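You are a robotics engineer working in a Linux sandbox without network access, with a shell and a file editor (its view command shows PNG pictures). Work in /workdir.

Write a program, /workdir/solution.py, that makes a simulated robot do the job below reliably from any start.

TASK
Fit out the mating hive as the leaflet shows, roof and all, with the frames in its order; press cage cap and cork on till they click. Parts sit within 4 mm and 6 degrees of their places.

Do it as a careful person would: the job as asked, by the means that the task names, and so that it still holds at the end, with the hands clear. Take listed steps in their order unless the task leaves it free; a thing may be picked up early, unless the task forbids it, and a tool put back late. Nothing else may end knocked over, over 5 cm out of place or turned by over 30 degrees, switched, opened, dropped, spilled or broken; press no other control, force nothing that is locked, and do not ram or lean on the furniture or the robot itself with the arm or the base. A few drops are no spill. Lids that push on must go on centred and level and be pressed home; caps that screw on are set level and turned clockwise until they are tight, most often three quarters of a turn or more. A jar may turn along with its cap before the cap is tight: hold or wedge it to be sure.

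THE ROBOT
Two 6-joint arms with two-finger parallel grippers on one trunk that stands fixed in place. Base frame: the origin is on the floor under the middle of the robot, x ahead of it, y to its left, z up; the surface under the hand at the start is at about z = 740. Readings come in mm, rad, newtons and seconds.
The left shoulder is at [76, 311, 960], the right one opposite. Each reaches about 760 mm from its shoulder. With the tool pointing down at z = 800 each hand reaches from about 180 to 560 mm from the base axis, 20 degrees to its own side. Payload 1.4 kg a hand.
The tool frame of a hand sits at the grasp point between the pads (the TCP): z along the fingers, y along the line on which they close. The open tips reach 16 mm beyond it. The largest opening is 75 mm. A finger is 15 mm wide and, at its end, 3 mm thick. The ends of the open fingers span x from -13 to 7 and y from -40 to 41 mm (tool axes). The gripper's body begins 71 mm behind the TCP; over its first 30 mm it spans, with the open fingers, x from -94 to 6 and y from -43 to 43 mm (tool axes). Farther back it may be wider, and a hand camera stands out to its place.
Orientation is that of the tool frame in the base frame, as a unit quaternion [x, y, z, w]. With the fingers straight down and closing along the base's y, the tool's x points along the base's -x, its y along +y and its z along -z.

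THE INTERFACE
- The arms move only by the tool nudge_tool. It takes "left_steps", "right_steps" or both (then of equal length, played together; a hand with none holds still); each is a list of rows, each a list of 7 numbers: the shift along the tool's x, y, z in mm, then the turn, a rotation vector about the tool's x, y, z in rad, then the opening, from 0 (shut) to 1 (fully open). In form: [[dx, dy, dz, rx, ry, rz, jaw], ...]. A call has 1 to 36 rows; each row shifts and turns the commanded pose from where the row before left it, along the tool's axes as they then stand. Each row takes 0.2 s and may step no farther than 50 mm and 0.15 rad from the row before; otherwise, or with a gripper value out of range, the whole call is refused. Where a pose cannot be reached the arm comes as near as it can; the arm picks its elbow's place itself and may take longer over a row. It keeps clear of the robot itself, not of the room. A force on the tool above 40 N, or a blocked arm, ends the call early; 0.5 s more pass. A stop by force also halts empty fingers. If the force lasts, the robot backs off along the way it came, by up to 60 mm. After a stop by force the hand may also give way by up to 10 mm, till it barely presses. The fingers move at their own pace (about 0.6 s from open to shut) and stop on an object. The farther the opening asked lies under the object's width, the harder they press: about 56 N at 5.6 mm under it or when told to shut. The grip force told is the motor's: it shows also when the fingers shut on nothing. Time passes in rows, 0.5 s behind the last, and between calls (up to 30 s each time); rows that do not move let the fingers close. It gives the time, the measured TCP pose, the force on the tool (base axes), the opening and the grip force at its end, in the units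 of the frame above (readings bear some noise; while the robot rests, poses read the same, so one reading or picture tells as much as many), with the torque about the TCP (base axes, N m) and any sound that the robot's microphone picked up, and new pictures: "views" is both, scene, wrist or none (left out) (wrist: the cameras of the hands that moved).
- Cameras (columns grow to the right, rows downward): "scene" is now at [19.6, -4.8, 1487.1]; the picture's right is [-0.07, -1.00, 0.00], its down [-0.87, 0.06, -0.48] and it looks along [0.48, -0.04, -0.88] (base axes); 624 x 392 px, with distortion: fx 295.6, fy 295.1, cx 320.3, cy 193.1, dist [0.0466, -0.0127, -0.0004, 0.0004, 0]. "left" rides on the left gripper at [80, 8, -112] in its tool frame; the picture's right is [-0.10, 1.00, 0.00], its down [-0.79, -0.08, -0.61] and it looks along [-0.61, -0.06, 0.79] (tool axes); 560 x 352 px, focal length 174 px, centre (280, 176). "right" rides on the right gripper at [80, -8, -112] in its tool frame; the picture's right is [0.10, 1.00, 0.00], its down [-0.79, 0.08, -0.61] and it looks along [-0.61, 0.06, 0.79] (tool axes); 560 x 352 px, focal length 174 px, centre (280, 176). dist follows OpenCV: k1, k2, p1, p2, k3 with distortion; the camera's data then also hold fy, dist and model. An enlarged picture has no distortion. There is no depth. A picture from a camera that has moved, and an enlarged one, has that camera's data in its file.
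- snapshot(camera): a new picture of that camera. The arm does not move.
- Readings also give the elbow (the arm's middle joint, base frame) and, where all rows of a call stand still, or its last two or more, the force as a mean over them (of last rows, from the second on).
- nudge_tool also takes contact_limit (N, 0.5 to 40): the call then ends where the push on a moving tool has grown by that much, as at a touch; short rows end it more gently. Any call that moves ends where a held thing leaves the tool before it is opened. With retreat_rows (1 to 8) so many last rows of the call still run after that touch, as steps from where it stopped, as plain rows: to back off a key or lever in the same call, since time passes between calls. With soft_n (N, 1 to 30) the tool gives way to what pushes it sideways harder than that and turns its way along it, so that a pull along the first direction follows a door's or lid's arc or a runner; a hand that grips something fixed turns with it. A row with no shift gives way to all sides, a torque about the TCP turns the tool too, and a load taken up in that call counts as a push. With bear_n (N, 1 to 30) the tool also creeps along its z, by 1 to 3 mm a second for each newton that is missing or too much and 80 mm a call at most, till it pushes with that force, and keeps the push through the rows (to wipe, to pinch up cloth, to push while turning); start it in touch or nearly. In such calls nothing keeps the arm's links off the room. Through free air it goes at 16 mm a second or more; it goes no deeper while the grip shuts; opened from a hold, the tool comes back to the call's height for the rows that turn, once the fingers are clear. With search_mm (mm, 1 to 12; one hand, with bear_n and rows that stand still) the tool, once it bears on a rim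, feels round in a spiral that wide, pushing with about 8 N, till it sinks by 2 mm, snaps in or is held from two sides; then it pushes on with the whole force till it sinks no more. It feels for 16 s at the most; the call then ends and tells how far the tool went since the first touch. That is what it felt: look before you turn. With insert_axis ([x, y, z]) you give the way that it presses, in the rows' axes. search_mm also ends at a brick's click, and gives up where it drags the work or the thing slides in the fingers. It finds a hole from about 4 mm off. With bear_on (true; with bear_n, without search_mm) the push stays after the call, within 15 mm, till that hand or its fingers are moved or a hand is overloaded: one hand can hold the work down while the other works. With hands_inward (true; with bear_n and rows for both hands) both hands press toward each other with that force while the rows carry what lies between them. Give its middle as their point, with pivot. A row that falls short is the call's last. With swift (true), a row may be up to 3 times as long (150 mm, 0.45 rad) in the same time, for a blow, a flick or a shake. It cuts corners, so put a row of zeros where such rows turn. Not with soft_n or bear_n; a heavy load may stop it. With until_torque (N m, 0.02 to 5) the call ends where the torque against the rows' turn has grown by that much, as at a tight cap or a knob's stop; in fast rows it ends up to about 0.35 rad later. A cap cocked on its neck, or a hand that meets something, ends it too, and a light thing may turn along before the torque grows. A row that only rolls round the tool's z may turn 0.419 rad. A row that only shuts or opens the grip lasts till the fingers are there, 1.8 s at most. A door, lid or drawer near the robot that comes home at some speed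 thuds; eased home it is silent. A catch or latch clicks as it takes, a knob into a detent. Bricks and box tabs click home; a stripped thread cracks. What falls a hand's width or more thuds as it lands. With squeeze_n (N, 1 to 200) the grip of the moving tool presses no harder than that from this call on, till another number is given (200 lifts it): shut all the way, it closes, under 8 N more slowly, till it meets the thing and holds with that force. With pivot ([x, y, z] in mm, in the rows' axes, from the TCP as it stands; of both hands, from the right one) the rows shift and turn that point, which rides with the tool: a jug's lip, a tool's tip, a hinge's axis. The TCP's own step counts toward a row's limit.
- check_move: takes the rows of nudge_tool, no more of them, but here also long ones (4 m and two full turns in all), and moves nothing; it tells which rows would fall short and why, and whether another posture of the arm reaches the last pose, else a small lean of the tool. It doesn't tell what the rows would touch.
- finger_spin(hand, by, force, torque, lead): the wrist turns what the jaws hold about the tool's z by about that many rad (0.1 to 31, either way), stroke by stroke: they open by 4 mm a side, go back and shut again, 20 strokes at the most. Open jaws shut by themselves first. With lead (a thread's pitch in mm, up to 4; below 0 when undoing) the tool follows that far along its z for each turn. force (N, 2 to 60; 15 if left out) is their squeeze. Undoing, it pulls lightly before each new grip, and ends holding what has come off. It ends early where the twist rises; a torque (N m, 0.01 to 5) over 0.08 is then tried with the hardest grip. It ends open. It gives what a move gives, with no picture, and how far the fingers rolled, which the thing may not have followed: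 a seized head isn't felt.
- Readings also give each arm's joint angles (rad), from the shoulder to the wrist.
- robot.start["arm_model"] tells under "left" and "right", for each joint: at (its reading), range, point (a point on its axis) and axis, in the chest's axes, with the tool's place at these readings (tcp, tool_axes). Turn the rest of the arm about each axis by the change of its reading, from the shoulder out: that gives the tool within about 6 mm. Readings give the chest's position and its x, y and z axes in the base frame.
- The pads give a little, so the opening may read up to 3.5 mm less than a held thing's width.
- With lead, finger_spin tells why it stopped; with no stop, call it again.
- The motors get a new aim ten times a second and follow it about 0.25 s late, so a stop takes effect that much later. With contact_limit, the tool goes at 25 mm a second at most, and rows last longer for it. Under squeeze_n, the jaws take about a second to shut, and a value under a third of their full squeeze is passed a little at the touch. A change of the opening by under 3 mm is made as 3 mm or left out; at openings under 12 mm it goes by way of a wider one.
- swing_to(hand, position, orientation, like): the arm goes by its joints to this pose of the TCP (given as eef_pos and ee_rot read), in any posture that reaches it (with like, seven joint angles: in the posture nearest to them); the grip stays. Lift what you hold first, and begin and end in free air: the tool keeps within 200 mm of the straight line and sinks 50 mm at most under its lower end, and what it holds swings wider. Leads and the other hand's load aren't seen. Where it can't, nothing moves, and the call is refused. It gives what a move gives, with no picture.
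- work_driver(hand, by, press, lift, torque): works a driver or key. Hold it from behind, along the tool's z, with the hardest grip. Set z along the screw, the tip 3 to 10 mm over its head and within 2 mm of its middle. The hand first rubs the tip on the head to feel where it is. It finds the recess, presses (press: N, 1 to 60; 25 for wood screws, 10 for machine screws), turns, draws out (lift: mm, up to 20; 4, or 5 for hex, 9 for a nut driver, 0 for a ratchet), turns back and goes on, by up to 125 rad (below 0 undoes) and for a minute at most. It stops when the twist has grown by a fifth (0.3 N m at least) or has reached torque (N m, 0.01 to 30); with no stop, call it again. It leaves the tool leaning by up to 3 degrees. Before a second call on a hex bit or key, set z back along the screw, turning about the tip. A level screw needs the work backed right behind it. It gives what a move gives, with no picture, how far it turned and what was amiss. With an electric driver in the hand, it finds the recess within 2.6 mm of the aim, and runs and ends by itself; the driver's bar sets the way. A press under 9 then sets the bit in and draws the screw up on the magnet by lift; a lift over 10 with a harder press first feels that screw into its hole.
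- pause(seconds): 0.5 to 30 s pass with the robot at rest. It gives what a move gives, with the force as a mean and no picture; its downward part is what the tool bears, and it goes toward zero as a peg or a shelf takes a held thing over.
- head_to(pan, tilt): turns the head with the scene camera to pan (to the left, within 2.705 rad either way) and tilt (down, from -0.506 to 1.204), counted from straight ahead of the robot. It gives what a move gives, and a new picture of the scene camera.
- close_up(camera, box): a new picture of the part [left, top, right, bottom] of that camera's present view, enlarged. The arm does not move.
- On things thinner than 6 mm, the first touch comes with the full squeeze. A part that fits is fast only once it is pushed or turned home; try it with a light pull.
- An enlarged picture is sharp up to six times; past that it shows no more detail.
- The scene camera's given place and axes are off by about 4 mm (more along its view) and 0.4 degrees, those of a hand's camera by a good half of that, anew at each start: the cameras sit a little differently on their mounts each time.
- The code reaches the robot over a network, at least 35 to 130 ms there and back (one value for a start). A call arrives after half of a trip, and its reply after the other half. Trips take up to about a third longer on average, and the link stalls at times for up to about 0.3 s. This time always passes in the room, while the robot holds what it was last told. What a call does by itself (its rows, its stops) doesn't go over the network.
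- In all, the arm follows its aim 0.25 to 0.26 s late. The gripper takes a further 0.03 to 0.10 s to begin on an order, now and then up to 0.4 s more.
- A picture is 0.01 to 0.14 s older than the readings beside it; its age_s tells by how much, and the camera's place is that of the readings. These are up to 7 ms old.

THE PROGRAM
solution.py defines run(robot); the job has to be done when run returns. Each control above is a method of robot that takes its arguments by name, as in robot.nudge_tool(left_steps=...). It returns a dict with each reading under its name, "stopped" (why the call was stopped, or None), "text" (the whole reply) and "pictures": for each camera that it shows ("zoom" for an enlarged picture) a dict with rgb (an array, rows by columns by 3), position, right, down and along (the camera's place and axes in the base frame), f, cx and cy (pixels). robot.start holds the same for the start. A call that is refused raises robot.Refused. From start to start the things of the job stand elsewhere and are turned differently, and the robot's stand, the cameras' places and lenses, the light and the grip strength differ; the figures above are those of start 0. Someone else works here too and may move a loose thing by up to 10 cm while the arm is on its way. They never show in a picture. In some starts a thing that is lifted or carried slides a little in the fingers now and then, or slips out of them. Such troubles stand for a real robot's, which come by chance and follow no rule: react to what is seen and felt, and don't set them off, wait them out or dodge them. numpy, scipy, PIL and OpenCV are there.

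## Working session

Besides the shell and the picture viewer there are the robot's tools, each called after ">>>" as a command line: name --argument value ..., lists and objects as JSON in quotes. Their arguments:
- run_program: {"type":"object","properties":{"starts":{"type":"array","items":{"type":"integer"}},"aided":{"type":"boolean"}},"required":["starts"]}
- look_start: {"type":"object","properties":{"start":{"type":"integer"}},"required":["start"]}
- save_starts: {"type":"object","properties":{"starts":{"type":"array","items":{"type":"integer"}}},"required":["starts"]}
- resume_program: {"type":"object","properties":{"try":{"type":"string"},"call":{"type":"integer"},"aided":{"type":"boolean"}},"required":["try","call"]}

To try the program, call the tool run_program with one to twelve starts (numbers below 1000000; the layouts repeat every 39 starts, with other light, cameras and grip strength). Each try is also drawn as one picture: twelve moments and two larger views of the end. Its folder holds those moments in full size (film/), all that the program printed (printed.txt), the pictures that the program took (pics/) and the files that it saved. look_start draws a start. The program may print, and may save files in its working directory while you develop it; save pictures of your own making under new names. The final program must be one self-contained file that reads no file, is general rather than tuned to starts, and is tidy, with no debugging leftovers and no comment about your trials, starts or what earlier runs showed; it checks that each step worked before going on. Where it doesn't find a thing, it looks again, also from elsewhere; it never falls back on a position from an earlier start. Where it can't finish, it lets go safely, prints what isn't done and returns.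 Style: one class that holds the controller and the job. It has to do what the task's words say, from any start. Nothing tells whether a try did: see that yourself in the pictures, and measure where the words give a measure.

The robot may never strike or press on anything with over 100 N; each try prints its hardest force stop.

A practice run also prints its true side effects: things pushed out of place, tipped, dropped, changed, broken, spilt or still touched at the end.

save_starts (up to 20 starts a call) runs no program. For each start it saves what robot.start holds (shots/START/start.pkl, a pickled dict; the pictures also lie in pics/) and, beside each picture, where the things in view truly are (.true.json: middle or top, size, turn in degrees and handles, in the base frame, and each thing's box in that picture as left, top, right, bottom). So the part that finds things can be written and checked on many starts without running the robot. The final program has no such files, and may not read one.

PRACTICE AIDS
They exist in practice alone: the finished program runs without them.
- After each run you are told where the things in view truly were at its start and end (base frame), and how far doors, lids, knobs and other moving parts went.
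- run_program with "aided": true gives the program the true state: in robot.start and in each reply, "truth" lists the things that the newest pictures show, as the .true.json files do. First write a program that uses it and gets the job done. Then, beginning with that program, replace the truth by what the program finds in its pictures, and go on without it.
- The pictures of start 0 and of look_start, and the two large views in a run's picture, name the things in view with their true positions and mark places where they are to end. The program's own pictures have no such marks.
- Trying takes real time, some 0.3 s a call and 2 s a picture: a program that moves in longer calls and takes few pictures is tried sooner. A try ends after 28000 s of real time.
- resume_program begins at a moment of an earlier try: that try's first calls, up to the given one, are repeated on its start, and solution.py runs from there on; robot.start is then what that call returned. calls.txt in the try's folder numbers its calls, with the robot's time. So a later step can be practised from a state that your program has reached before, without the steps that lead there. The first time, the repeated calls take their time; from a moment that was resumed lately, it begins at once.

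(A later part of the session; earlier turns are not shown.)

```bash
cd /workdir && cat src/50* src/60*
```

```text
# ---------------------------------------------------------------- finding things in pictures

def colour_odds(tone, paint, side):
    """Log odds that a tone is that of a paint on a level or an upright face, and not background."""
    def density(middle, spread):
        return np.exp(-0.5 * (((tone - middle) / spread) ** 2).sum(-1)) / np.prod(spread, axis=-1)

    background = 0.7 * density(PAINT_TONES[0], PAINT_SPREADS[0]) + 40
    own = density(PAINT_TONES[paint] + np.multiply.outer(side, SIDE_SHADE), PAINT_SPREADS[paint])
    return np.log(own / background + 0.15).clip(max=2)


def faces(view, bodies, thing, count):
    """Points spread over what shows of a body's faces: where, their paint, and whether they are upright."""
    corners = project(view, carry(thing.at, thing.shape.hull))[0].clip(-2000, 3000)
    steps = np.arange(8 * count)[:, None] * [0.7549, 0.5698] % 1
    pixels = corners.min(0) + steps * np.ptp(corners, axis=0)
    rays = unit(np.c_[(pixels - view.centre) / view.f, np.ones(len(pixels))]) @ view.at[:3, :3].T
    rays = rays[cast(view.at[:3, 3], rays, [thing])[1] == 0][:count]
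    far, who, paint, normal = cast(view.at[:3, 3], rays, [thing] + [other for other in bodies if other is not thing])
    points = view.at[:3, 3] + far[:, None] * rays
    seen = (who == 0) & in_sight(view, points)
    return Record(points=points[seen], paint=paint[seen], side=normal[seen, 2] < 0.5, share=seen.sum() / max(len(rays), 1))


def proof(views, bodies, thing):
    """How well the views bear a body out: by edges and by colour (each about 0 to 1), and how much of it shows."""
    edges, colours, share = [], [], 0
    for view in views:
        marks, face = outline(view, bodies, [thing], 120), faces(view, bodies, thing, 150)
        if len(marks.points) and len(face.points):
            places, weights = crossings(view, marks, 4)
            edges += list((weights * np.exp(-0.5 * places ** 2 / (1 + (0.6 * marks.scale[:, None]) ** 2))).max(1))
            seen = tones(sample(view.image, project(view, face.points)[0])) - view.table
            off = (seen - PAINT_TONES[face.paint] - np.outer(face.side, SIDE_SHADE)) / PAINT_SPREADS[face.paint]
            colours += list(1 / (1 + ((off ** 2).mean(1) / 3) ** 2))
            share = max(share, face.share)
    return Record(edges=sum(edges) / (len(edges) + 4), colour=sum(colours) / (len(colours) + 4), share=share)


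def clues(view, known, spots):
    """A coarse copy of a view, with its tones and its edges by direction; what known bodies cover is blank."""
    shrink = min(1, 0.7 * np.median(np.linalg.norm(spots - view.at[:3, 3], axis=1)) / view.f)
    image = cv2.resize(view.image, None, fx=shrink, fy=shrink, interpolation=cv2.INTER_AREA)
    small = Record(at=view.at, f=view.f * shrink, centre=(view.centre + 0.5) * shrink - 0.5)
    covered = np.zeros(image.shape[:2], np.uint8)
    covered[[0, -1]] = covered[:, [0, -1]] = 1
    for thing in known:
        for part in thing.shape.pieces:
            pixels, depth = project(small, carry(thing.at, part.corners))
            if depth.min() > 5:
                cv2.fillConvexPoly(covered, cv2.convexHull(pixels.round().astype(np.int32)), 1)
    for pixel, depth, radius in zip(*project(small, view.blind[:, :3]), view.blind[:, 3]):
        if depth > radius:
            cv2.circle(covered, tuple(int(v) for v in pixel), int(radius * small.f / depth), 1, -1)
    small.free = 1 - cv2.dilate(covered, np.ones((5, 5), np.uint8))
    small.tone = (tones(image) - view.table).astype(np.float32)
    gx, gy = (cv2.Sobel(small.tone * np.float32([1, 2, 2]), -1, *order) / 4 for order in ((1, 0), (0, 1)))
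    xx, yy, xy = (gx * gx).sum(-1), (gy * gy).sum(-1), (gx * gy).sum(-1)
    strength, angle = np.sqrt(xx + yy), np.arctan2(2 * xy, xx - yy)
    strength = strength ** 2 / (strength ** 2 + 0.015) * small.free
    small.edges = [strength * np.exp(3 * np.cos(angle - k * np.float32(np.pi / 4)) - 3) for k in range(8)]
    return small


def candidates(view, known, kind, rests, near, reach):
    """The poses, resting in one of the given ways within reach of a place, that suit a view best."""
    radius = np.linalg.norm(SHAPES[kind].half)
    step = np.clip(radius / 11, 3, 9)
    spots = np.array(list(product(*[np.arange(c - r, c + r + 1, step) for c, r in zip(near, reach)], [0])))
    pixels, depth = project(view, spots + [0, 0, TABLE])
    spots = spots[(depth > 40) & ((pixels > -20) & (pixels < view.size + 20)).all(1)]
    if not len(spots):
        return []
    small = clues(view, known, spots + [0, 0, TABLE])
    disc = cv2.getStructuringElement(cv2.MORPH_ELLIPSE, (int(0.6 * step) * 2 + 1,) * 2)
    maps = [cv2.blur(cv2.dilate(edge, disc), (3, 3)) for edge in small.edges]
    clutter = 0.12 + 0.8 * np.mean(maps, axis=0)
    maps = [2 * (edge - clutter) * small.free for edge in maps]
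    paints = sorted({part.paint for part in SHAPES[kind].pieces})
    maps += [0.5 * colour_odds(small.tone, paint, side) * small.free for paint in paints for side in (0, 1)]
    maps, (height, width) = np.array(maps, np.float32).ravel(), small.free.shape
    lens = np.array([[small.f, 0, small.centre[0] + 0.5], [0, small.f, small.centre[1] + 0.5], [0, 0, 1]])
    lens, eye, found = lens @ view.at[:3, :3].T, view.at[:3, 3], []
    sight = eye - spots - [0, 0, TABLE]
    cells = np.round(unit(sight)[:, :2] / 0.35) @ [1, 100]
    for rest in rests:
        sweep = 2 * np.pi / (len(likenesses(kind)) if rest[2, 2] > 0.99 else 1)
        yaws = np.linspace(0, sweep, int(np.ceil(sweep * radius / step / 1.5)), endpoint=False)
        patterns = {}
        for cell in np.unique(cells):
            here = spots[cells == cell]
            base, toward = ((here - eye) @ lens.T).astype(np.float32), unit(sight[cells == cell].mean(0))
            for yaw in yaws:
                key = round(wrap(np.arctan2(toward[1], toward[0]) - yaw) / 0.4), round(np.arcsin(toward[2]) / 0.25)
                if key not in patterns:
                    patterns[key] = pattern(kind, rest, key[0] * 0.4, key[1] * 0.25)
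                marks, face = patterns[key]
                turned = spin(Z, yaw)
                ends = project(small, carry(turned, np.array([marks[0], marks[0] + marks[1]])) + here.mean(0))[0]
                layer = np.r_[np.round(np.arctan2(*(ends[1] - ends[0]).T[::-1]) * 8 / np.pi + 4) % 8,
                              8 + 2 * np.searchsorted(paints, face.paint) + face.side].astype(np.int32)
                own = (carry(turned, np.r_[marks[0], face.points]) @ lens.T).astype(np.float32)
                nearness = 1 / np.maximum(own[:, 2:] + base[:, 2], 1)
                column, row = (((own[:, k, None] + base[:, k]) * nearness).clip(0, size - 1).astype(np.int32)
                               for k, size in enumerate((width, height)))
                score = maps.take(row * width + column + (layer * height * width)[:, None]).mean(0)
                found += [(score[i], pose(here[i]) @ turned @ rest) for i in np.argsort(-score)[:2] if score[i] > 0.02]
    hull, best = SHAPES[kind].hull, []
    for _, at in sorted(found, key=lambda entry: -entry[0])[:200]:
        if all(mismatch(kind, at, other) > 2.5 * step for other in best):
            best.append(at)
    return best


def pattern(kind, rest, azimuth, elevation):
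    """Some edge points (with their directions) and face points of a resting thing, as seen from a direction."""
    thing = body(kind, rest)
    toward = np.array([np.cos(azimuth) * np.cos(elevation), np.sin(azimuth) * np.cos(elevation), np.sin(elevation)])
    view = Record(at=frame_of(carry(rest, thing.shape.middle) + 700 * toward, np.cross(toward, [0.01, 0, 1]), -toward),
                  f=1400, centre=np.full(2, 1000.0), size=np.full(2, 2000), blind=np.zeros((0, 4)))
    marks = outline(view, [thing], [thing], 60)
    some = np.linspace(0, len(marks.points) - 1, 40).astype(int)
    return (marks.points[some], marks.tangents[some]), faces(view, [thing], thing, 24)


def mismatch(kind, first, second):
    """How far the corners of a thing lie apart in two poses, allowing for its symmetry."""
    hull = SHAPES[kind].hull
    return np.linalg.norm(carry(first @ likenesses(kind), hull) - carry(second, hull), axis=-1).max(-1).min()


def on_table(thing, shift, turn):
    """The play of a thing that may slide and turn on its support."""
    return [thing], freedoms(pose(carry(thing.at, thing.shape.middle)), [shift, shift, 0, 0, 0, turn])


def search(views, known, kind, rests, near, reach, tries=5):
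    """The best supported pose of a thing near a place, with its proof; None if nothing there resembles it."""
    best = None
    for view in views:
        for at in candidates(view, known, kind, rests, near, reach)[:tries]:
            thing = body(kind, at)
            radius = np.linalg.norm(thing.shape.half)
            fit(views, known + [thing], [thing], [on_table(thing, 4, 5 / radius)], rounds=2)
            thing.proof = proof(views, known + [thing], thing)
            if best is None or credit(thing.proof) > credit(best.proof):
                best = thing
    return best


def credit(shown):
    return shown.edges * shown.colour ** 0.5 * min(1, 0.5 + shown.share)


# ---------------------------------------------------------------- clearances

ROBOT = body("robot", pose())


def gaps(balls, bodies, far=40.0):
    """Distance from each ball to the nearest body, up to a limit."""
    flat = balls.reshape(-1, 4)
    least, bottoms = np.full(len(flat), far), flat[:, 2] - flat[:, 3] - far
    for thing in bodies:
        form = thing.shape
        near = np.flatnonzero(bottoms < carry(thing.at, form.hull)[:, 2].max())
        local = (flat[near, :3] - thing.at[:3, 3]) @ thing.at[:3, :3]
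        close = (np.abs(local - form.middle) - form.half).max(1) - flat[near, 3] < least[near]
        near, offsets = near[close], np.abs(local[close, None] - form.middles)
        offsets[:, form.round, 0] = np.hypot(offsets[:, form.round, 0], offsets[:, form.round, 1])
        offsets[:, form.round, 1] = 0
        outside = offsets - form.halves
        distance = np.linalg.norm(outside.clip(0), axis=-1) + outside.max(-1).clip(max=0)
        least[near] = np.minimum(least[near], distance.min(1) - flat[near, 3])
    return least.reshape(balls.shape[:-1])


def over_table(balls):
    return (balls[..., 2] - balls[..., 3] - TABLE).min(-1)


def off_robot(balls):
    """How far the balls stay from where the robot's guard against itself begins."""
    return gaps(np.concatenate([balls[..., :3], balls[..., 3:].clip(20)], -1), [ROBOT]).min(-1)


def filling(kind):
    """Balls that fill a thing's outline."""
    form = SHAPES[kind]
    counts = np.ceil(2 * form.half / np.clip(form.half.max() / 3.5, 12, 30)).astype(int)
    cell = form.half / counts
    middles = np.array(list(product(*[np.linspace(-h, h, n) for h, n in zip(form.half - cell, counts)]))) + form.middle
    balls = np.c_[middles, np.full(len(middles), 0.8 * np.linalg.norm(cell))]
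    return balls[gaps(balls, [body(kind, pose())]) < 0]


# ---------------------------------------------------------------- grasps

def all_round(middle, width, cost):
    return [(middle, np.array([np.cos(a), np.sin(a), 0]), width, cost) for a in np.arange(6) * np.pi / 6]


# Where the fingers may pinch a thing: the middle, the line of closing, the width, and how poor a hold it is.
FRAME_PINCHES = [((0, 0, 87), X, 19, 0), ((0, 22, 87), X, 19, 1.5), ((0, 67, 89), Z, 10, 5), ((0, 54, 50), X, 19, 6)]
PINCHES = {
    "box": ([((x, 0, 120), X, 14.4, 0) for x in (-111.8, 111.8)]
            + [((x, y, 110), Y, 14.5, 1) for x in (-80, -10, 75) for y in (-72.7, 72.7)]),
    "guard": ([((0, -17, 47), X, 8, 0), ((0, -21, 52), X, 8, 0.5)]
              + [((side * x, -2, z), Y, 4, 0.5) for x, z in ((22, 46), (31, 38), (32, 48)) for side in (1, -1)]),
    "landing board": [((0, -30, 19), X, 14, 0), ((0, -30, 19), Y, 14, 0.3)],
    "foundation frame": FRAME_PINCHES, "brood frame": FRAME_PINCHES, "honey frame": FRAME_PINCHES,
    "feeder": [((0, 0, 84), X, 46, 0), ((21.25, 0, 82), X, 3.5, 0.5), ((21.25, -20, 82), X, 3.5, 1.5),
               ((21.25, 20, 82), X, 3.5, 1.5), ((0, 66, 89), Z, 10, 4)],
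    "float": all_round((0, 0, 78), 11.4, 0) + all_round((0, 0, 40), 11.4, 1),
    "crown board": [((x, 0, 18), Y, 11, abs(x) / 20) for x in (-25, 0, 25)],
    "cage": ([((0, 0, 62), X, 18, 0), ((0, 13, 62), X, 18, 1), ((0, 0, 62), Y, 40, 0.5), ((0, 10, 40), X, 12, 1),
              ((0, 0, 30), Y, 34, 1)] + all_round((0, 0, 69), 11.4, 1)),
    "cap": [((0, 0, 8), X, 19, 0), ((0, 0, 6), Z, 12, 1)],
    "cork": [((0, 0, 18), X, 35.6, 0), ((0, 0, 12), Z, 24, 1)],
    "roof": [((0, 0, 57), Y, 17, 0), ((14, 0, 57), Y, 17, 2)]}
PAD = np.array([(x, 0, z, 0) for x in np.arange(-5, 6, 2) for z in np.arange(-5, 16, 2)], float)
SPARE_OPENINGS = np.array([9, 15, 26])
BACKING = pose(np.outer([0, 14, 32, 55], -Z))
HANDS = list(SIDE)


@cache
def grasps_of(kind):
    """Tool poses in a thing's own axes that pinch it well; those that its symmetry makes alike share a row."""
    options = []
    for middle, axis, width, cost in PINCHES[kind]:
        for angle, flip, shallow in product(np.arange(30) * 12 * DEG, (1, -1), (1, 6, 10, 13)):
            along = carry(spin(axis, angle), X if axis[2] else Z)
            options.append((frame_of(middle - shallow * along, flip * axis, along), width, cost))
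    tools, widths, costs = (np.array(column) for column in zip(*options))
    itself = [body(kind, pose())]
    own = gaps(carry_balls(tools[:, None] @ BACKING, hand_balls("left", widths[:, None] + 8)), itself, 4.0).min((1, 2))
    pads = PAD + np.multiply.outer(widths[:, None] / 2 - 1.2, [0, 1, 0, 0])
    area = 4 * (gaps(carry_balls(tools, pads), itself, 1.0) < 0).sum(1)
    keep = (own > 2) & (area >= 36)
    tools = likenesses(kind) @ tools[keep, None]
    return Record(tools=tools.reshape(-1, 4, 4), alike=tools.shape[1], widths=np.repeat(widths[keep], tools.shape[1]),
                  costs=np.repeat(costs[keep] + (4 - own[keep]) / 2 + 130 / area[keep], tools.shape[1]))


def strain(room):
    """The cost of coming close to a joint's limit."""
    return np.where(room > 0.05, 2 * ((0.3 - room).clip(0) / 0.2) ** 2, np.inf)


def rough_costs(grasps, ways):
    """For each way (poses of a thing, from its rest outward), hand and grasp: a cost that heeds only reach and table."""
    costs, heights = np.full((len(ways), 2, len(grasps.tools)), np.inf), {}
    for row, way in zip(costs, ways):
        level = way[0, 2].round(3).tobytes()
        if level not in heights:
            heights[level] = over_table(carry_balls(way[0] @ grasps.tools, hand_balls("left", grasps.widths + 9)))
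        above = np.flatnonzero(heights[level] > 0.5)
        for side, hand in enumerate(HANDS):
            some = above[solve(hand, way[0] @ grasps.tools[above])[1] > 0.05]
            tools = np.array([way[0] @ grasps.tools[some] @ BACKING[-1], *(way[[0, -1], None] @ grasps.tools[some])])
            row[side, some] = strain(solve(hand, tools)[1].min(0)) + grasps.costs[some] + 1 + tools[1, :, 2, 2]
    return costs


def exact_costs(tools, widths, way, hand, obstacles):
    """What nearness to other things adds to the cost of some grasps, and the best opening for each."""
    empty, laden = way[0] @ tools[:, None] @ BACKING, way @ tools[:, None]
    q, room = solve(hand, np.concatenate([empty, laden], 1))
    links = arm_balls(hand, q)[..., 4:, :]

    def hands(poses, spare):
        return carry_balls(poses, hand_balls(hand, widths[:, None] + spare))

    def clearance(balls):
        return gaps(balls, obstacles, 13.0).min((1, 2))

    margins = np.array([np.minimum(clearance(hands(empty, spare)), spare / 2) for spare in SPARE_OPENINGS])
    margin = np.minimum(margins.max(0), np.minimum(clearance(hands(laden, 0)), clearance(links) - 4))
    own = off_robot(np.concatenate([hands(np.concatenate([empty, laden], 1), 9), links], 2)).min(1)
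    allowed = (margin > 1) & (own > 3) & (room.min(1) > 0.05) & (over_table(links).min(1) > 10)
    spare = SPARE_OPENINGS[(margins + 0.02 * SPARE_OPENINGS[:, None]).argmax(0)]
    return np.where(allowed, ((8 - margin).clip(0) / 4) ** 2 + (15 - own).clip(0) / 6, np.inf), widths + spare


def choose_moves(grasps, start, goal, stops, obstacles):
    """The best chain of moves that takes a thing from one way to another, by as few of the stops as will do.

    Each move tells the hand, the grasp, the ways that it leaves and joins, and the opening at both.
    """
    ways, count = [start, goal], len(grasps.tools)
    costs = rough_costs(grasps, ways).reshape(2, -1, grasps.alike)
    openings, sifted = np.zeros_like(costs), set()

    def make_exact(row, other):
        flat = costs[row].reshape(2, count)
        for side, hand in enumerate(HANDS):
            if (row, side) not in sifted:
                sifted.add((row, side))
                some = np.flatnonzero(np.isfinite(flat[side]))
                balls = carry_balls(ways[row][0] @ grasps.tools[some], hand_balls(hand, grasps.widths[some] + 9))
                flat[side, some[(gaps(balls, obstacles, 2.0).min(1) < 1) | (off_robot(balls) < 3)]] = np.inf
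        merits = np.where(openings[row] > 0, np.inf, costs[row] + costs[other].min(1, keepdims=True)).ravel()
        best = np.argsort(merits)[:min(30, np.isfinite(merits).sum())]
        for side, hand in enumerate(HANDS):
            some = best[best // count == side] % count
            if len(some):
                extra, opening = exact_costs(grasps.tools[some], grasps.widths[some], ways[row], hand, obstacles)
                flat[side, some] += extra
                openings[row].reshape(2, count)[side, some] = opening

    def best_chain(length):
        layers, least = [np.array([0])] + [np.arange(2, len(ways))] * (length - 1) + [np.array([1])], costs.min(2)
        reached, holding = [np.zeros(1)], []
        for here, there in zip(layers, layers[1:]):
            holding.append((reached[-1][:, None] + least[here]).min(0))
            reached.append((holding[-1] + least[there]).min(1))
        row, chain = 1, []
        for layer, held, before in zip(layers[-2::-1], holding[::-1], reached[-2::-1]):
            hold = (held + least[row]).argmin()
            chain.insert(0, (layer[(before + least[layer, hold]).argmin()], row, hold))
            row = chain[0][0]
        return reached[-1][0], chain

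    def move(source, target, hold):
        options = [hold * grasps.alike + costs[row, hold].argmin() for row in (source, target)]
        first, second = (grasps.tools[option % count] for option in options)
        return Record(hand=HANDS[options[0] // count], tool=first, width=grasps.widths[options[0] % count],
                      leave=ways[source], join=ways[target] @ second @ inverse(first), last=target == 1,
                      openings=[openings[row].ravel()[option] for row, option in zip((source, target), options)],
                      cost=costs[[source, target], hold].min(1).sum())

    for length in (1, 2, 3):
        if length == 2:
            ways += stops() if np.isfinite(costs).any((1, 2)).all() else []
            if len(ways) == 2:
                return None
            costs = np.r_[costs, rough_costs(grasps, ways[2:]).reshape(len(ways) - 2, -1, grasps.alike)]
            openings = np.r_[openings, np.zeros_like(costs[2:])]
        for _ in range(80):
            total, chain = best_chain(length)
            if np.isinf(total):
                break
            unsure = [(row, other) for *rows, hold in chain for row, other in (rows, rows[::-1])
                      if not openings[row, hold, costs[row, hold].argmin()]]
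            if not unsure:
                return [move(*link) for link in chain]
            for row, other in unsure:
                make_exact(row, other)
    return None


# ---------------------------------------------------------------- paths through free air

def span(hand, first, second):
    """A measure (mm) of the way between two postures."""
    levers = np.array([480, 480, 400, 330, 300, 260])
    return np.linalg.norm((first - second) * levers, axis=-1)


def find_path(hand, start, end, clearance):
    """Postures from start to end whose straight joins keep clear; clearance gives the margin of postures."""
    def detours(q):
        at = forward(hand, q)
        inward = unit((shoulder(hand) - at[:3, 3]) * [1, 1, 0])
        aside = np.cross(Z, inward)
        moved = [pose(at[:3, 3] + up * Z + back * inward + across * aside, pitch * aside) @ pose(-at[:3, 3]) @ at
                 for up, back, across, pitch in product((0, 35, 80, 130, 190), (-70, 0, 60, 140), (-90, 0, 90), (0, 0.45))]
        postures, room = solve(hand, np.array(moved))
        postures = np.r_[[q], postures[room > 0.06]]
        return postures[np.argsort(span(hand, q, postures))]

    def clear(firsts, seconds, wanted):
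        firsts, seconds = np.broadcast_arrays(firsts, seconds)
        shares = np.linspace(0, 1, int(span(hand, firsts, seconds).max() / 18) + 2)[:, None, None]
        postures = firsts + shares * (seconds - firsts)
        needed = np.minimum(*(margin + 0.2 * span(hand, postures, q) - 1.5 for margin, q in zip(at_ends, (start, end))))
        return (clearance(postures) >= needed.clip(max=wanted)).all(0)

    at_ends = clearance(np.array([start, end]))
    for wanted in (28, 14):
        if clear(start[None], end[None], wanted)[0]:
            return np.array([start, end])
        outs, ins = (vias[clear(q[None], vias, wanted)] for q, vias in ((start, detours(start)), (end, detours(end))))
        lengths = (span(hand, start, outs)[:, None] + span(hand, outs[:, None], ins) + span(hand, ins, end)
                   + 40 * (np.arange(len(outs))[:, None] > 0) + 40 * (np.arange(len(ins)) > 0))
        order = np.argsort(lengths, axis=None)
        order = np.r_[order[:60], order[60::max(1, len(order) // 200)]]
        for batch in np.array_split(order, len(order) // 15 + 1):
            first, second = np.unravel_index(batch, lengths.shape)
            for k in np.flatnonzero(clear(outs[first], ins[second], wanted))[:1] if len(batch) else ():
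                return np.array([start, outs[first[k]], ins[second[k]], end])
    return None
```

```bash
cd /workdir && cat src/62* src/65* src/68* src/70* src/72* src/75*
```

```text
# ---------------------------------------------------------------- sliding things over the table

# Where two fingertips may press on a thing to take it along: the middle, the face's normal, and their spacing.
PRESSES = {"guard": [((0, 0, 42), Y, 44), ((0, 0, 26), Y, 40), ((0, -4, 20), -Y, 40)],
           "landing board": [((0, 4, 9), Z, 48)] + [((x, y, 9), Z, 16) for x in (-26, 26) for y in (-20, 22)],
           "roof": [((x, y, 45), Z, 40) for x in (-90, 0, 90) for y in (-50, 50)]}
WEIGHTS = {"box": 12.0, "roof": 6.0}
SLIDING_FRICTION = 0.5


@cache
def presses_of(kind, both):
    """Tool poses in a thing's own axes at which both fingertips, or the shut fingers, rest on one of its faces."""
    found = []
    for middle, normal, spacing in PRESSES[kind]:
        turn, lean, roll = np.array(list(product(range(0, 360, 15), range(0, 80, 11), range(0, 360, 180 if both else 30)))).T * DEG
        tools = frame_of((0, 0, 0), X, -normal) @ spin(Z, turn) @ spin(Y, lean) @ spin(Z, roll)
        balls = carry_balls(tools, hand_balls("left", both * spacing))
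        lowest = (balls[..., :3] @ normal - balls[..., 3]).argmin(1)
        touch = carry(tools, 14.5 * Z)
        sunk = (balls[..., :3] @ normal - balls[..., 3]).min(1) - touch @ normal
        tools = pose(middle - touch - np.outer(sunk, normal)) @ tools
        balls = carry_balls(tools[:, None] @ BACKING, hand_balls("left", both * spacing)[HAND[:, 2] < -5])
        keep = (HAND[lowest, 2] > 10) & (gaps(balls, [body(kind, pose())], 4.0).min((1, 2)) > 2)
        found += [(tool, both * spacing, 50 / spacing) for tool in tools[keep]]
    tools, widths, costs = (np.array(column) for column in zip(*found))
    return Record(tools=tools, widths=widths, costs=costs, alike=1)


def choose_stroke(holds, route, obstacles):
    """The hold that takes a thing farthest along a route; None if there is none."""
    for count in np.unique(np.ceil(len(route) * np.array([0.12, 0.25, 0.4, 0.6, 0.8, 1])).astype(int).clip(2))[::-1]:
        way, best = route[:count], None
        for hand, costs in zip(HANDS, rough_costs(holds, [way])[0] + rough_costs(holds, [way[::-1]])[0]):
            some = np.argsort(costs)[:min(90, np.isfinite(costs).sum())]
            if len(some):
                extra, openings = exact_costs(holds.tools[some], holds.widths[some], way, hand, obstacles)
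                k = (costs[some] + extra).argmin()
                if costs[some[k]] + extra[k] < (best.cost if best else np.inf):
                    best = Record(hand=hand, tool=holds.tools[some[k]], width=holds.widths[some[k]], way=way,
                                  openings=[openings[k]] * 2, cost=costs[some[k]] + extra[k])
        if best:
            return best
    return None


def drag_loads(kind, poses, points, press):
    """The wrench (base axes) that a hand must give at each of some points to slide a thing through poses."""
    hull = carry(poses, SHAPES[kind].hull)
    feet = hull[:, hull[0, :, 2] < hull[0, :, 2].min() + 4]
    ways = unit(np.gradient(feet, axis=0)) * [1, 1, 0]
    rubs = SLIDING_FRICTION * (WEIGHTS.get(kind, 0.5) + press) * ways
    forces = rubs.mean(1) - press * Z
    twisting = np.cross(feet - points[:, None], rubs).mean(1) * Z
    return np.c_[forces, np.cross(points, forces) + twisting]
# ---------------------------------------------------------------- the leaflet's steps

def step(name, kind, base, place, way):
    """A part, its seat on a base, and the offsets from the seat by which it gets there (last one first)."""
    return Record(name=name, kind=kind, base=base, seat=pose(place), way=np.array([(0, 0, 0), *way], float))


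def upward(*heights):
    return np.outer(heights, Z)


STEPS = [
    step("guard", "guard", "box", (0, -81, 26), [(0, 0, 20), (0, 0, 42), (0, -25, 50)]),
    step("landing board", "landing board", "box", (0, -80.5, 6.3), [(0, -20, 0), (0, -45, 0), (0, -60, 22)]),
    step("foundation frame", "foundation frame", "box", (-80.2, 0, 37), upward(19, 60, 116)),
    step("brood frame", "brood frame", "box", (-45.1, 0, 37), upward(19, 60, 116)),
    step("second brood frame", "brood frame", "box", (-10, 0, 37), upward(19, 60, 116)),
    step("honey frame", "honey frame", "box", (25.1, 0, 37), upward(19, 60, 116)),
    step("feeder", "feeder", "box", (75, 0, 37), upward(19, 60, 116)),
    step("float", "float", "feeder", (0, 0, 3), upward(50, 96, 112)),
    step("crown board", "crown board", "box", (0, 0, 135), upward(6, 25)),
    step("cage", "cage", "crown board", (*CAGE_SLOT, PLY - 56), upward(30, 60, 98)),
    step("cork", "cork", "crown board", (*CORK_HOLE, PLY - 10), upward(14, 52)),
    step("cap", "cap", "cage", (0, 0, 65), upward(12, 40)),
    step("roof", "roof", "crown board", (0, 0, -11), upward(20, 46, 60))]

# How a thing may lie on the table (degrees about its own axes); it is set down in the first ones.
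RESTS = {"guard": [(-90, 0, 0), (60, 0, 0)], "leaflet": [(-26.8, 0, 0)]}


def rests_of(kind):
    return [resting(kind, turn) for turn in RESTS.get(kind, [(0, 0, 0)])]


def seat_way(step, base):
    return base @ pose(step.way) @ step.seat


def lifting_way(at, height):
    return pose(upward(0, height / 3, 2 * height / 3, height)) @ at
# ---------------------------------------------------------------- steering a soft arm
# An arm's error has 18 parts: each joint's fixed offset and passing drift, then its camera's shift and turn.

SLACK = np.array([0.25, 1.1, 0.9, 1.1, 0.8, 0.85]) * DEG  # how far friction holds each joint behind its aim
JUMP = np.array([0.1, 0.17, 0.2, 0.27, 0.13, 0.12]) * DEG  # how unevenly each joint slips
STIFFNESS = np.array([80e3, 80e3, 80e3, 10e3, 10e3, 10e3])  # N mm a rad
DRIFT = 0.25 * DEG
ERROR_SPREADS = np.r_[np.array([1.0, 1.8, 2.0, 2.2, 2.0, 2.2]) * DEG, np.full(6, DRIFT), 2, 2, 2, np.full(3, 0.3 * DEG)]
JOINT_CHOICES = np.array(list(product((0, 1), repeat=6)), float)


def joints_of(reply, hand):
    q, side = reply[hand + "_joint angles"], SIDE[hand]
    return np.array([-side * q[0], q[1], q[3], q[4], side * (q[5] - np.pi / 2), -side * q[6]])


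def new_arm(hand, start):
    q = joints_of(start, hand)
    usual = solve(hand, pose((400, 150 * SIDE[hand], 820), (0, np.pi, 0)))[0]
    tip = np.c_[point_rates(hand, usual, forward(hand, usual)[:3, 3])[:3], np.zeros((3, 12))]
    return Record(hand=hand, q=q, aim=q, slack=SLACK.copy(), sag=np.zeros(6), jaw=FULL_OPENING, opening=FULL_OPENING,
                  mount=inverse(forward(hand, q)) @ camera_pose(start["pictures"][hand]), error=np.zeros(18),
                  doubt=np.linalg.inv(np.diag(ERROR_SPREADS ** -2.0) + tip.T @ tip / 7 ** 2), table=TABLE_TONE,
                  held=None, grip=None, parked=False)


def offsets_of(arm):
    return arm.error[:6] + arm.error[6:12]


def tool_of(arm):
    return forward(arm.hand, arm.q + offsets_of(arm))


def eye_of(arm):
    return tool_of(arm) @ arm.mount @ pose(arm.error[12:15], arm.error[15:])


def note_posture(arm, q):
    """Takes new joint readings; the drift of a joint that has moved is no longer known."""
    kept = np.r_[np.ones(6), np.exp(-np.abs(q - arm.q) / 0.15), np.ones(6)]
    arm.q, arm.error = q, arm.error * kept
    arm.doubt = arm.doubt * np.outer(kept, kept) + np.diag((1 - kept ** 2) * DRIFT ** 2 + (0.015 * ERROR_SPREADS) ** 2)


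def eye_play(arm):
    """The twists by which a hand's camera may be off, and the arm's error that goes with each."""
    joints = joint_twists(arm.hand, arm.q + offsets_of(arm))
    rates = np.c_[joints, joints, freedoms(eye_of(arm), np.ones(6))]
    twists = np.linalg.cholesky(rates @ arm.doubt @ rates.T)
    return twists, np.linalg.solve(twists, rates @ arm.doubt).T


def point_rates(hand, q, point):
    """How each joint shifts a point that rides on the tool, and how it turns the tool."""
    twists = joint_twists(hand, q)
    return np.r_[twists[:3] + np.cross(twists[3:].T, point).T, twists[3:]]


def rows_through(poses, jaw):
    """Rows for nudge_tool that lead through poses."""
    rows = []
    for start, end in zip(poses, poses[1:]):
        count = int(max(np.linalg.norm(end[:3, 3] - start[:3, 3]) / 48, np.linalg.norm(turn_of(inverse(start) @ end)) / 0.145))
        marks = between(start, end, np.linspace(0, 1, count + 2))
        steps = inverse(marks[:-1]) @ marks[1:]
        rows += np.c_[steps[:, :3, 3], turn_of(steps), np.full(count + 1, jaw / FULL_OPENING)].tolist()
    return rows


def paced(hand, path, speed):
    """A posture for each row along a path, at a speed in mm a row, easing in and out."""
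    lengths = np.r_[0, np.cumsum(span(hand, path[:-1], path[1:]) + 1e-6)]
    tools = forward(hand, path)
    travel = max(np.linalg.norm(np.diff(tools[:, :3, 3], axis=0), axis=1).sum(), 0.6 * lengths[-1])
    count = int(travel / speed) + 2
    strides = np.minimum(np.arange(count) + 0.8, np.arange(count)[::-1] + 0.5).clip(max=2.5)
    marks = np.cumsum(strides) / strides.sum() * lengths[-1]
    return np.array([np.interp(marks, lengths, angles) for angles in path.T]).T


def aims_for(arm, path):
    """Aims that run ahead of a path by as much as friction holds the joints back; and how each joint ends."""
    reached, senses = arm.q, [np.zeros(6)]
    for q in path:
        moved = np.abs(q - reached) > 0.0014
        senses.append(np.where(moved, np.sign(q - reached), senses[-1]))
        reached = np.where(moved, q, reached)
    senses = np.array(senses[1:] + senses[-1:])
    leads = np.where(senses == 0, 0.6 * (arm.aim - arm.q - arm.sag), senses * arm.slack)
    leads[0] *= 0.75
    return np.r_[[arm.q], path] + arm.sag + leads, senses[-1]


def give(hand, q, wrench):
    """How far the aim must lie beyond a posture for the tool to exert a wrench."""
    return wrench @ joint_twists(hand, q) / STIFFNESS


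def correction(arm, goal, point, weights):
    """The weighted miss of a point on the tool, and an aim that mends it with the joints that suit best."""
    at = tool_of(arm)
    miss = weights @ np.r_[carry(goal, point) - carry(at, point), turn_of(goal @ inverse(at))]
    rates = weights @ point_rates(arm.hand, arm.q + offsets_of(arm), carry(at, point))
    chosen = rates * JOINT_CHOICES[:, None]
    turns = np.linalg.solve(np.swapaxes(chosen, 1, 2) @ chosen + 60 * np.eye(6), (miss @ chosen)[..., None])[..., 0]
    left = ((miss - turns @ rates.T) ** 2).sum(1) + 0.5 * JOINT_CHOICES @ ((rates * JUMP) ** 2).sum(0)
    turn, lead = turns[1 + left[1:].argmin()], arm.aim - arm.q - arm.sag
    sense = np.sign(turn)
    lead = np.where(sense == 0, 0.6 * lead, np.where(lead * sense > 0.6 * arm.slack, lead, 0.7 * sense * arm.slack))
    return np.linalg.norm(miss), arm.q + turn + arm.sag + lead


def miss_weights(axis, along, radius):
    """Weights for a miss: less along an axis than across it, and a turn counts by how far it moves a radius."""
    weights = np.diag([1.0, 1, 1, radius, radius, radius])
    weights[:3, :3] -= (1 - along) * np.outer(axis, axis)
    return weights


# ---------------------------------------------------------------- the controller and the job

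PARKING = {hand: pose((130, 560 * side, 1000), (0, np.pi, 0)) for hand, side in SIDE.items()}


class HiveFitter:
    """Keeps track of the arms and of the things on the table, and fits out the hive."""

    def __init__(self, robot):
        self.robot = robot
        self.arms = {hand: new_arm(hand, robot.start) for hand in HANDS}
        self.head = Record(error=pose(), table=TABLE_TONE, picture=None)
        self.things = {}
        self.seated = set()
        self.sounds = ""

    # ------------------------------------------------------------ moving

    def order(self, control, **arguments):
        """Calls one of the robot's controls and takes in the readings."""
        try:
            reply = getattr(self.robot, control)(**arguments)
        except self.robot.Refused as refusal:
            raise RuntimeError(f"{control} was refused: {refusal}") from refusal
        for hand, arm in self.arms.items():
            if hand + "_opening" in reply:
                note_posture(arm, joints_of(reply, hand))
                arm.opening = reply[hand + "_opening"]
                if arm.held:
                    arm.held.at = tool_of(arm) @ arm.grip
        self.sounds += reply.get("text", "")
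        return reply

    def swing(self, arm, aim):
        at = forward(arm.hand, aim)
        self.order("swing_to", hand=arm.hand, position=at[:3, 3].tolist(),
                   orientation=Rotation.from_matrix(at[:3, :3]).as_quat().tolist())
        arm.aim = aim

    def relax(self, arm):
        """Sets an arm's aim to where it is, so that it presses on nothing."""
        self.swing(arm, (arm.q + arm.sag).clip(JOINT_LOW + 0.02, JOINT_HIGH - 0.02))

    def nudge(self, arm, aims, **options):
        aims = np.clip(aims, np.maximum(JOINT_LOW + 0.012, [-9, -9, ELBOW_CRANK + 0.1, -9, -9, -9]), JOINT_HIGH - 0.012)
        rows = rows_through(forward(arm.hand, np.r_[[arm.aim], aims]), arm.jaw)
        arm.aim, arm.parked = aims[-1], False
        for first in range(0, len(rows), 36):
            reply = self.order("nudge_tool", **{arm.hand + "_steps": rows[first:first + 36]}, **options)
            if reply["stopped"]:
                self.relax(arm)
                raise RuntimeError(f"the {arm.hand} arm was stopped: {reply['stopped']}")
        return reply

    def drive(self, arm, path, speed, free=True):
        """Leads an arm along postures; in free air it learns how far its joints lag."""
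        start = arm.q
        aims, senses = aims_for(arm, paced(arm.hand, np.r_[[start], path - offsets_of(arm)], speed))
        self.nudge(arm, aims)
        if free:
            lag = (arm.aim - arm.q - arm.sag - senses * arm.slack) * (senses * (arm.q - start) > 0.03)
            arm.slack = (arm.slack + 0.1 * senses * lag).clip(0.5 * SLACK, 2 * SLACK)
            arm.sag = arm.sag + (0.5 if arm.held else 0.1) * lag

    def glide(self, arm, poses, speed=12, free=True):
        """Leads the tool in straight lines through poses."""
        corners = [tool_of(arm), *poses]
        line = np.concatenate([between(a, b, np.linspace(0, 1, 7)[1:]) for a, b in zip(corners, corners[1:])])
        path, room = solve(arm.hand, line)
        if room.min() < -0.03:
            raise RuntimeError(f"the {arm.hand} arm doesn't reach")
        self.drive(arm, path, speed, free)

    def settle(self, arm, goal, point, weights, within, tries=5):
        """Corrects the arm till a point on the tool is where the goal would put it."""
        for _ in range(tries):
            miss, aim = correction(arm, goal, point, weights)
            if miss < within:
                return
            self.nudge(arm, [(arm.aim + aim) / 2, aim])

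    def obstacles(self, *but):
        return [thing for thing in self.things.values() if not any(thing is other for other in but)]

    def travel(self, arm, goal, opening=None):
        """Takes the tool through free air to a pose, the other arm out of its way."""
        if goal is not PARKING[arm.hand]:
            self.park(self.arms[OTHER[arm.hand]])
        arm.jaw = arm.jaw if opening is None else opening
        own, obstacles = hand_balls(arm.hand, max(arm.opening, arm.jaw)), self.obstacles(arm.held)
        if arm.held:
            own = np.r_[own, carry_balls(arm.grip, filling(arm.held.kind))]

        def clearance(postures):
            balls = np.concatenate([carry_balls(forward(arm.hand, postures), own),
                                    arm_balls(arm.hand, postures)[..., 3:, :]], -2)
            sides = (780 - np.abs(balls[..., 1]) - balls[..., 3]).min(-1)
            return np.min([gaps(balls, obstacles).min(-1), over_table(balls), off_robot(balls) + 12, sides], axis=0)

        end, room = solve(arm.hand, goal)
        path = find_path(arm.hand, arm.q + offsets_of(arm), end, clearance) if room > 0 else None
        if path is None:
            raise RuntimeError(f"the {arm.hand} arm finds no way")
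        self.drive(arm, np.concatenate([np.linspace(a, b, 6)[1:] for a, b in zip(path, path[1:])]), 26 if arm.held else 34)

    def park(self, arm):
        if not arm.parked:
            self.travel(arm, PARKING[arm.hand])
            arm.parked = True

    def set_jaws(self, arm, opening, **options):
        arm.jaw = min(opening, FULL_OPENING)
        self.nudge(arm, [arm.aim] * 2, **options)

    # ------------------------------------------------------------ looking

    def blind_balls(self):
        return np.concatenate([np.r_[carry_balls(tool_of(arm), hand_balls(hand, arm.opening)) + [0, 0, 0, 2],
                                     arm_balls(hand, arm.q + offsets_of(arm)) + [0, 0, 0, 12]]
                               for hand, arm in self.arms.items()])

    def hand_view(self, arm):
        picture = self.order("snapshot", camera=arm.hand)["pictures"][arm.hand]
        view = view_of(picture, eye_of(arm), self.blind_balls())
        view.table = arm.table = balance(view, arm.table)
        return view

    def match(self, view, eye_twists, held=None, unsure=(), loose=()):
        """Fits a view's camera and the things in it to each other.

        Unsure things may have slid, loose ones may also be tilted or raised. What the view doesn't bear
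        out stays as it was known.
        """
        def distance(thing):
            pixels, depth = project(view, carry(thing.at, np.r_[thing.shape.hull, [thing.shape.middle]]))
            inside = (depth > 20) & ((pixels > 0) & (pixels < view.size)).all(1)
            return depth[inside].min() if inside.any() else np.inf

        chief = [thing for thing in [held, *unsure, *loose] if thing]
        others = sorted((thing for thing in self.obstacles(*chief) if thing.kind != "leaflet"), key=distance)
        wanted = chief + [thing for thing in others[:8] if distance(thing) < 2.5 * view.f]
        play, before = [([view] + [held] * bool(held), eye_twists)], [thing.at for thing in wanted]
        hive = [thing for thing in self.obstacles(held) if thing.name in self.seated or thing.name == "box"]
        for thing in wanted:
            middle, radius = pose(carry(thing.at, thing.shape.middle)), np.linalg.norm(thing.shape.half)
            if thing is held:
                arm = next(arm for arm in self.arms.values() if arm.held is held)
                play.append(([thing], freedoms(tool_of(arm), [3, 1.5, 3, 2 * DEG, 5 * DEG, 2 * DEG])))
            elif any(thing is other for other in loose):
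                play.append(([thing], freedoms(middle, [3, 3, 3] + [3 / radius] * 3)))
            else:
                spread = 3 if any(thing is other for other in unsure) else 0.8
                members, twists = on_table(thing, spread, spread / radius)
                play.append((hive if thing.name == "box" else members, twists))
        result = fit([view], list(self.things.values()), wanted, play)
        for thing, at in zip(wanted, before):
            share, count = result.borne[thing.name]
            if (share < 0.25 or count < 20) and thing is not held and not any(thing is other for other in hive):
                thing.at = at
        return result

    def look(self, arm, unsure=(), loose=()):
        """Takes a picture from a hand and learns from it where the hand, its load and the things around are."""
        view = self.hand_view(arm)
        twists, errors = eye_play(arm)
        result = self.match(view, twists, arm.held, unsure, loose)
        arm.error = arm.error + errors @ result.amounts[:6]
        arm.doubt = arm.doubt - 0.9 * errors @ (np.eye(6) - result.covariance[:6, :6]) @ errors.T
        if arm.held:
            arm.grip = inverse(tool_of(arm)) @ arm.held.at
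        view.borne = result.borne
        return view

    # ------------------------------------------------------------ taking and putting

    def take(self, thing, move):
        """Grasps a thing and lifts it clear."""
        arm = self.arms[move.hand]
        way = inverse(thing.at) @ move.leave
        self.travel(arm, thing.at @ move.tool @ BACKING[-1], move.openings[0])
        self.look(arm, unsure=[thing])
        goal = thing.at @ move.tool
        weights = miss_weights(goal[:3, 2], 0.6, 25)
        self.glide(arm, [goal @ BACKING[2]])
        self.settle(arm, goal @ BACKING[2], 8 * Z, weights, 2)
        self.glide(arm, [goal], 8)
        self.settle(arm, goal, 8 * Z, weights, 1.6, 3)
        self.set_jaws(arm, 0)
        if abs(arm.opening - move.width + 1) > 3.5:
            raise RuntimeError(f"the {thing.name} isn't between the fingers")
        arm.held, arm.grip = thing, inverse(tool_of(arm)) @ thing.at
        arm.grip = pose(-carry(arm.grip, move.tool[:3, 3]) * Y) @ arm.grip
        self.glide(arm, pose(upward(*(thing.at @ way)[1:, 2, 3] - thing.at[2, 3])) @ tool_of(arm))

    def let_go(self, arm, opening):
        """Opens the fingers and draws them back."""
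        self.relax(arm)
        arm.held = None
        self.set_jaws(arm, opening)
        arm.sag = np.zeros(6)
        self.glide(arm, tool_of(arm) @ BACKING[1:])

    def put(self, thing, move, base):
        """Brings a held thing along its way to its rest, and lets go."""
        arm, way = self.arms[move.hand], inverse(base.at) @ move.join

        def tool_for(index):
            return base.at @ way[index] @ inverse(arm.grip)

        inward = unit(move.join[0, :3, 3] - move.join[1, :3, 3])
        weights = miss_weights(inward, 0.35, 0.7 * np.linalg.norm(thing.shape.half[:2]))
        self.travel(arm, tool_for(-1))
        self.look(arm, unsure=[base])
        point = carry(arm.grip, move.point)
        self.glide(arm, [tool_for(-1), *[tool_for(k) for k in range(len(way) - 2, move.mouth - 1, -1)]])
        self.settle(arm, tool_for(move.mouth), point, weights, 2, 3)
        self.look(arm)
        point = carry(arm.grip, move.point)
        self.settle(arm, tool_for(move.mouth), point, weights, 0.9, 6)
        self.insert(arm, move, [tool_for(k) for k in range(move.mouth - 1, -1, -1)], inward)
        self.let_go(arm, move.openings[1])
        return self.look(arm, loose=[thing])

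    def insert(self, arm, move, poses, inward):
        self.glide(arm, [*poses, pose(2 * inward) @ poses[-1]], 4, free=False)
```

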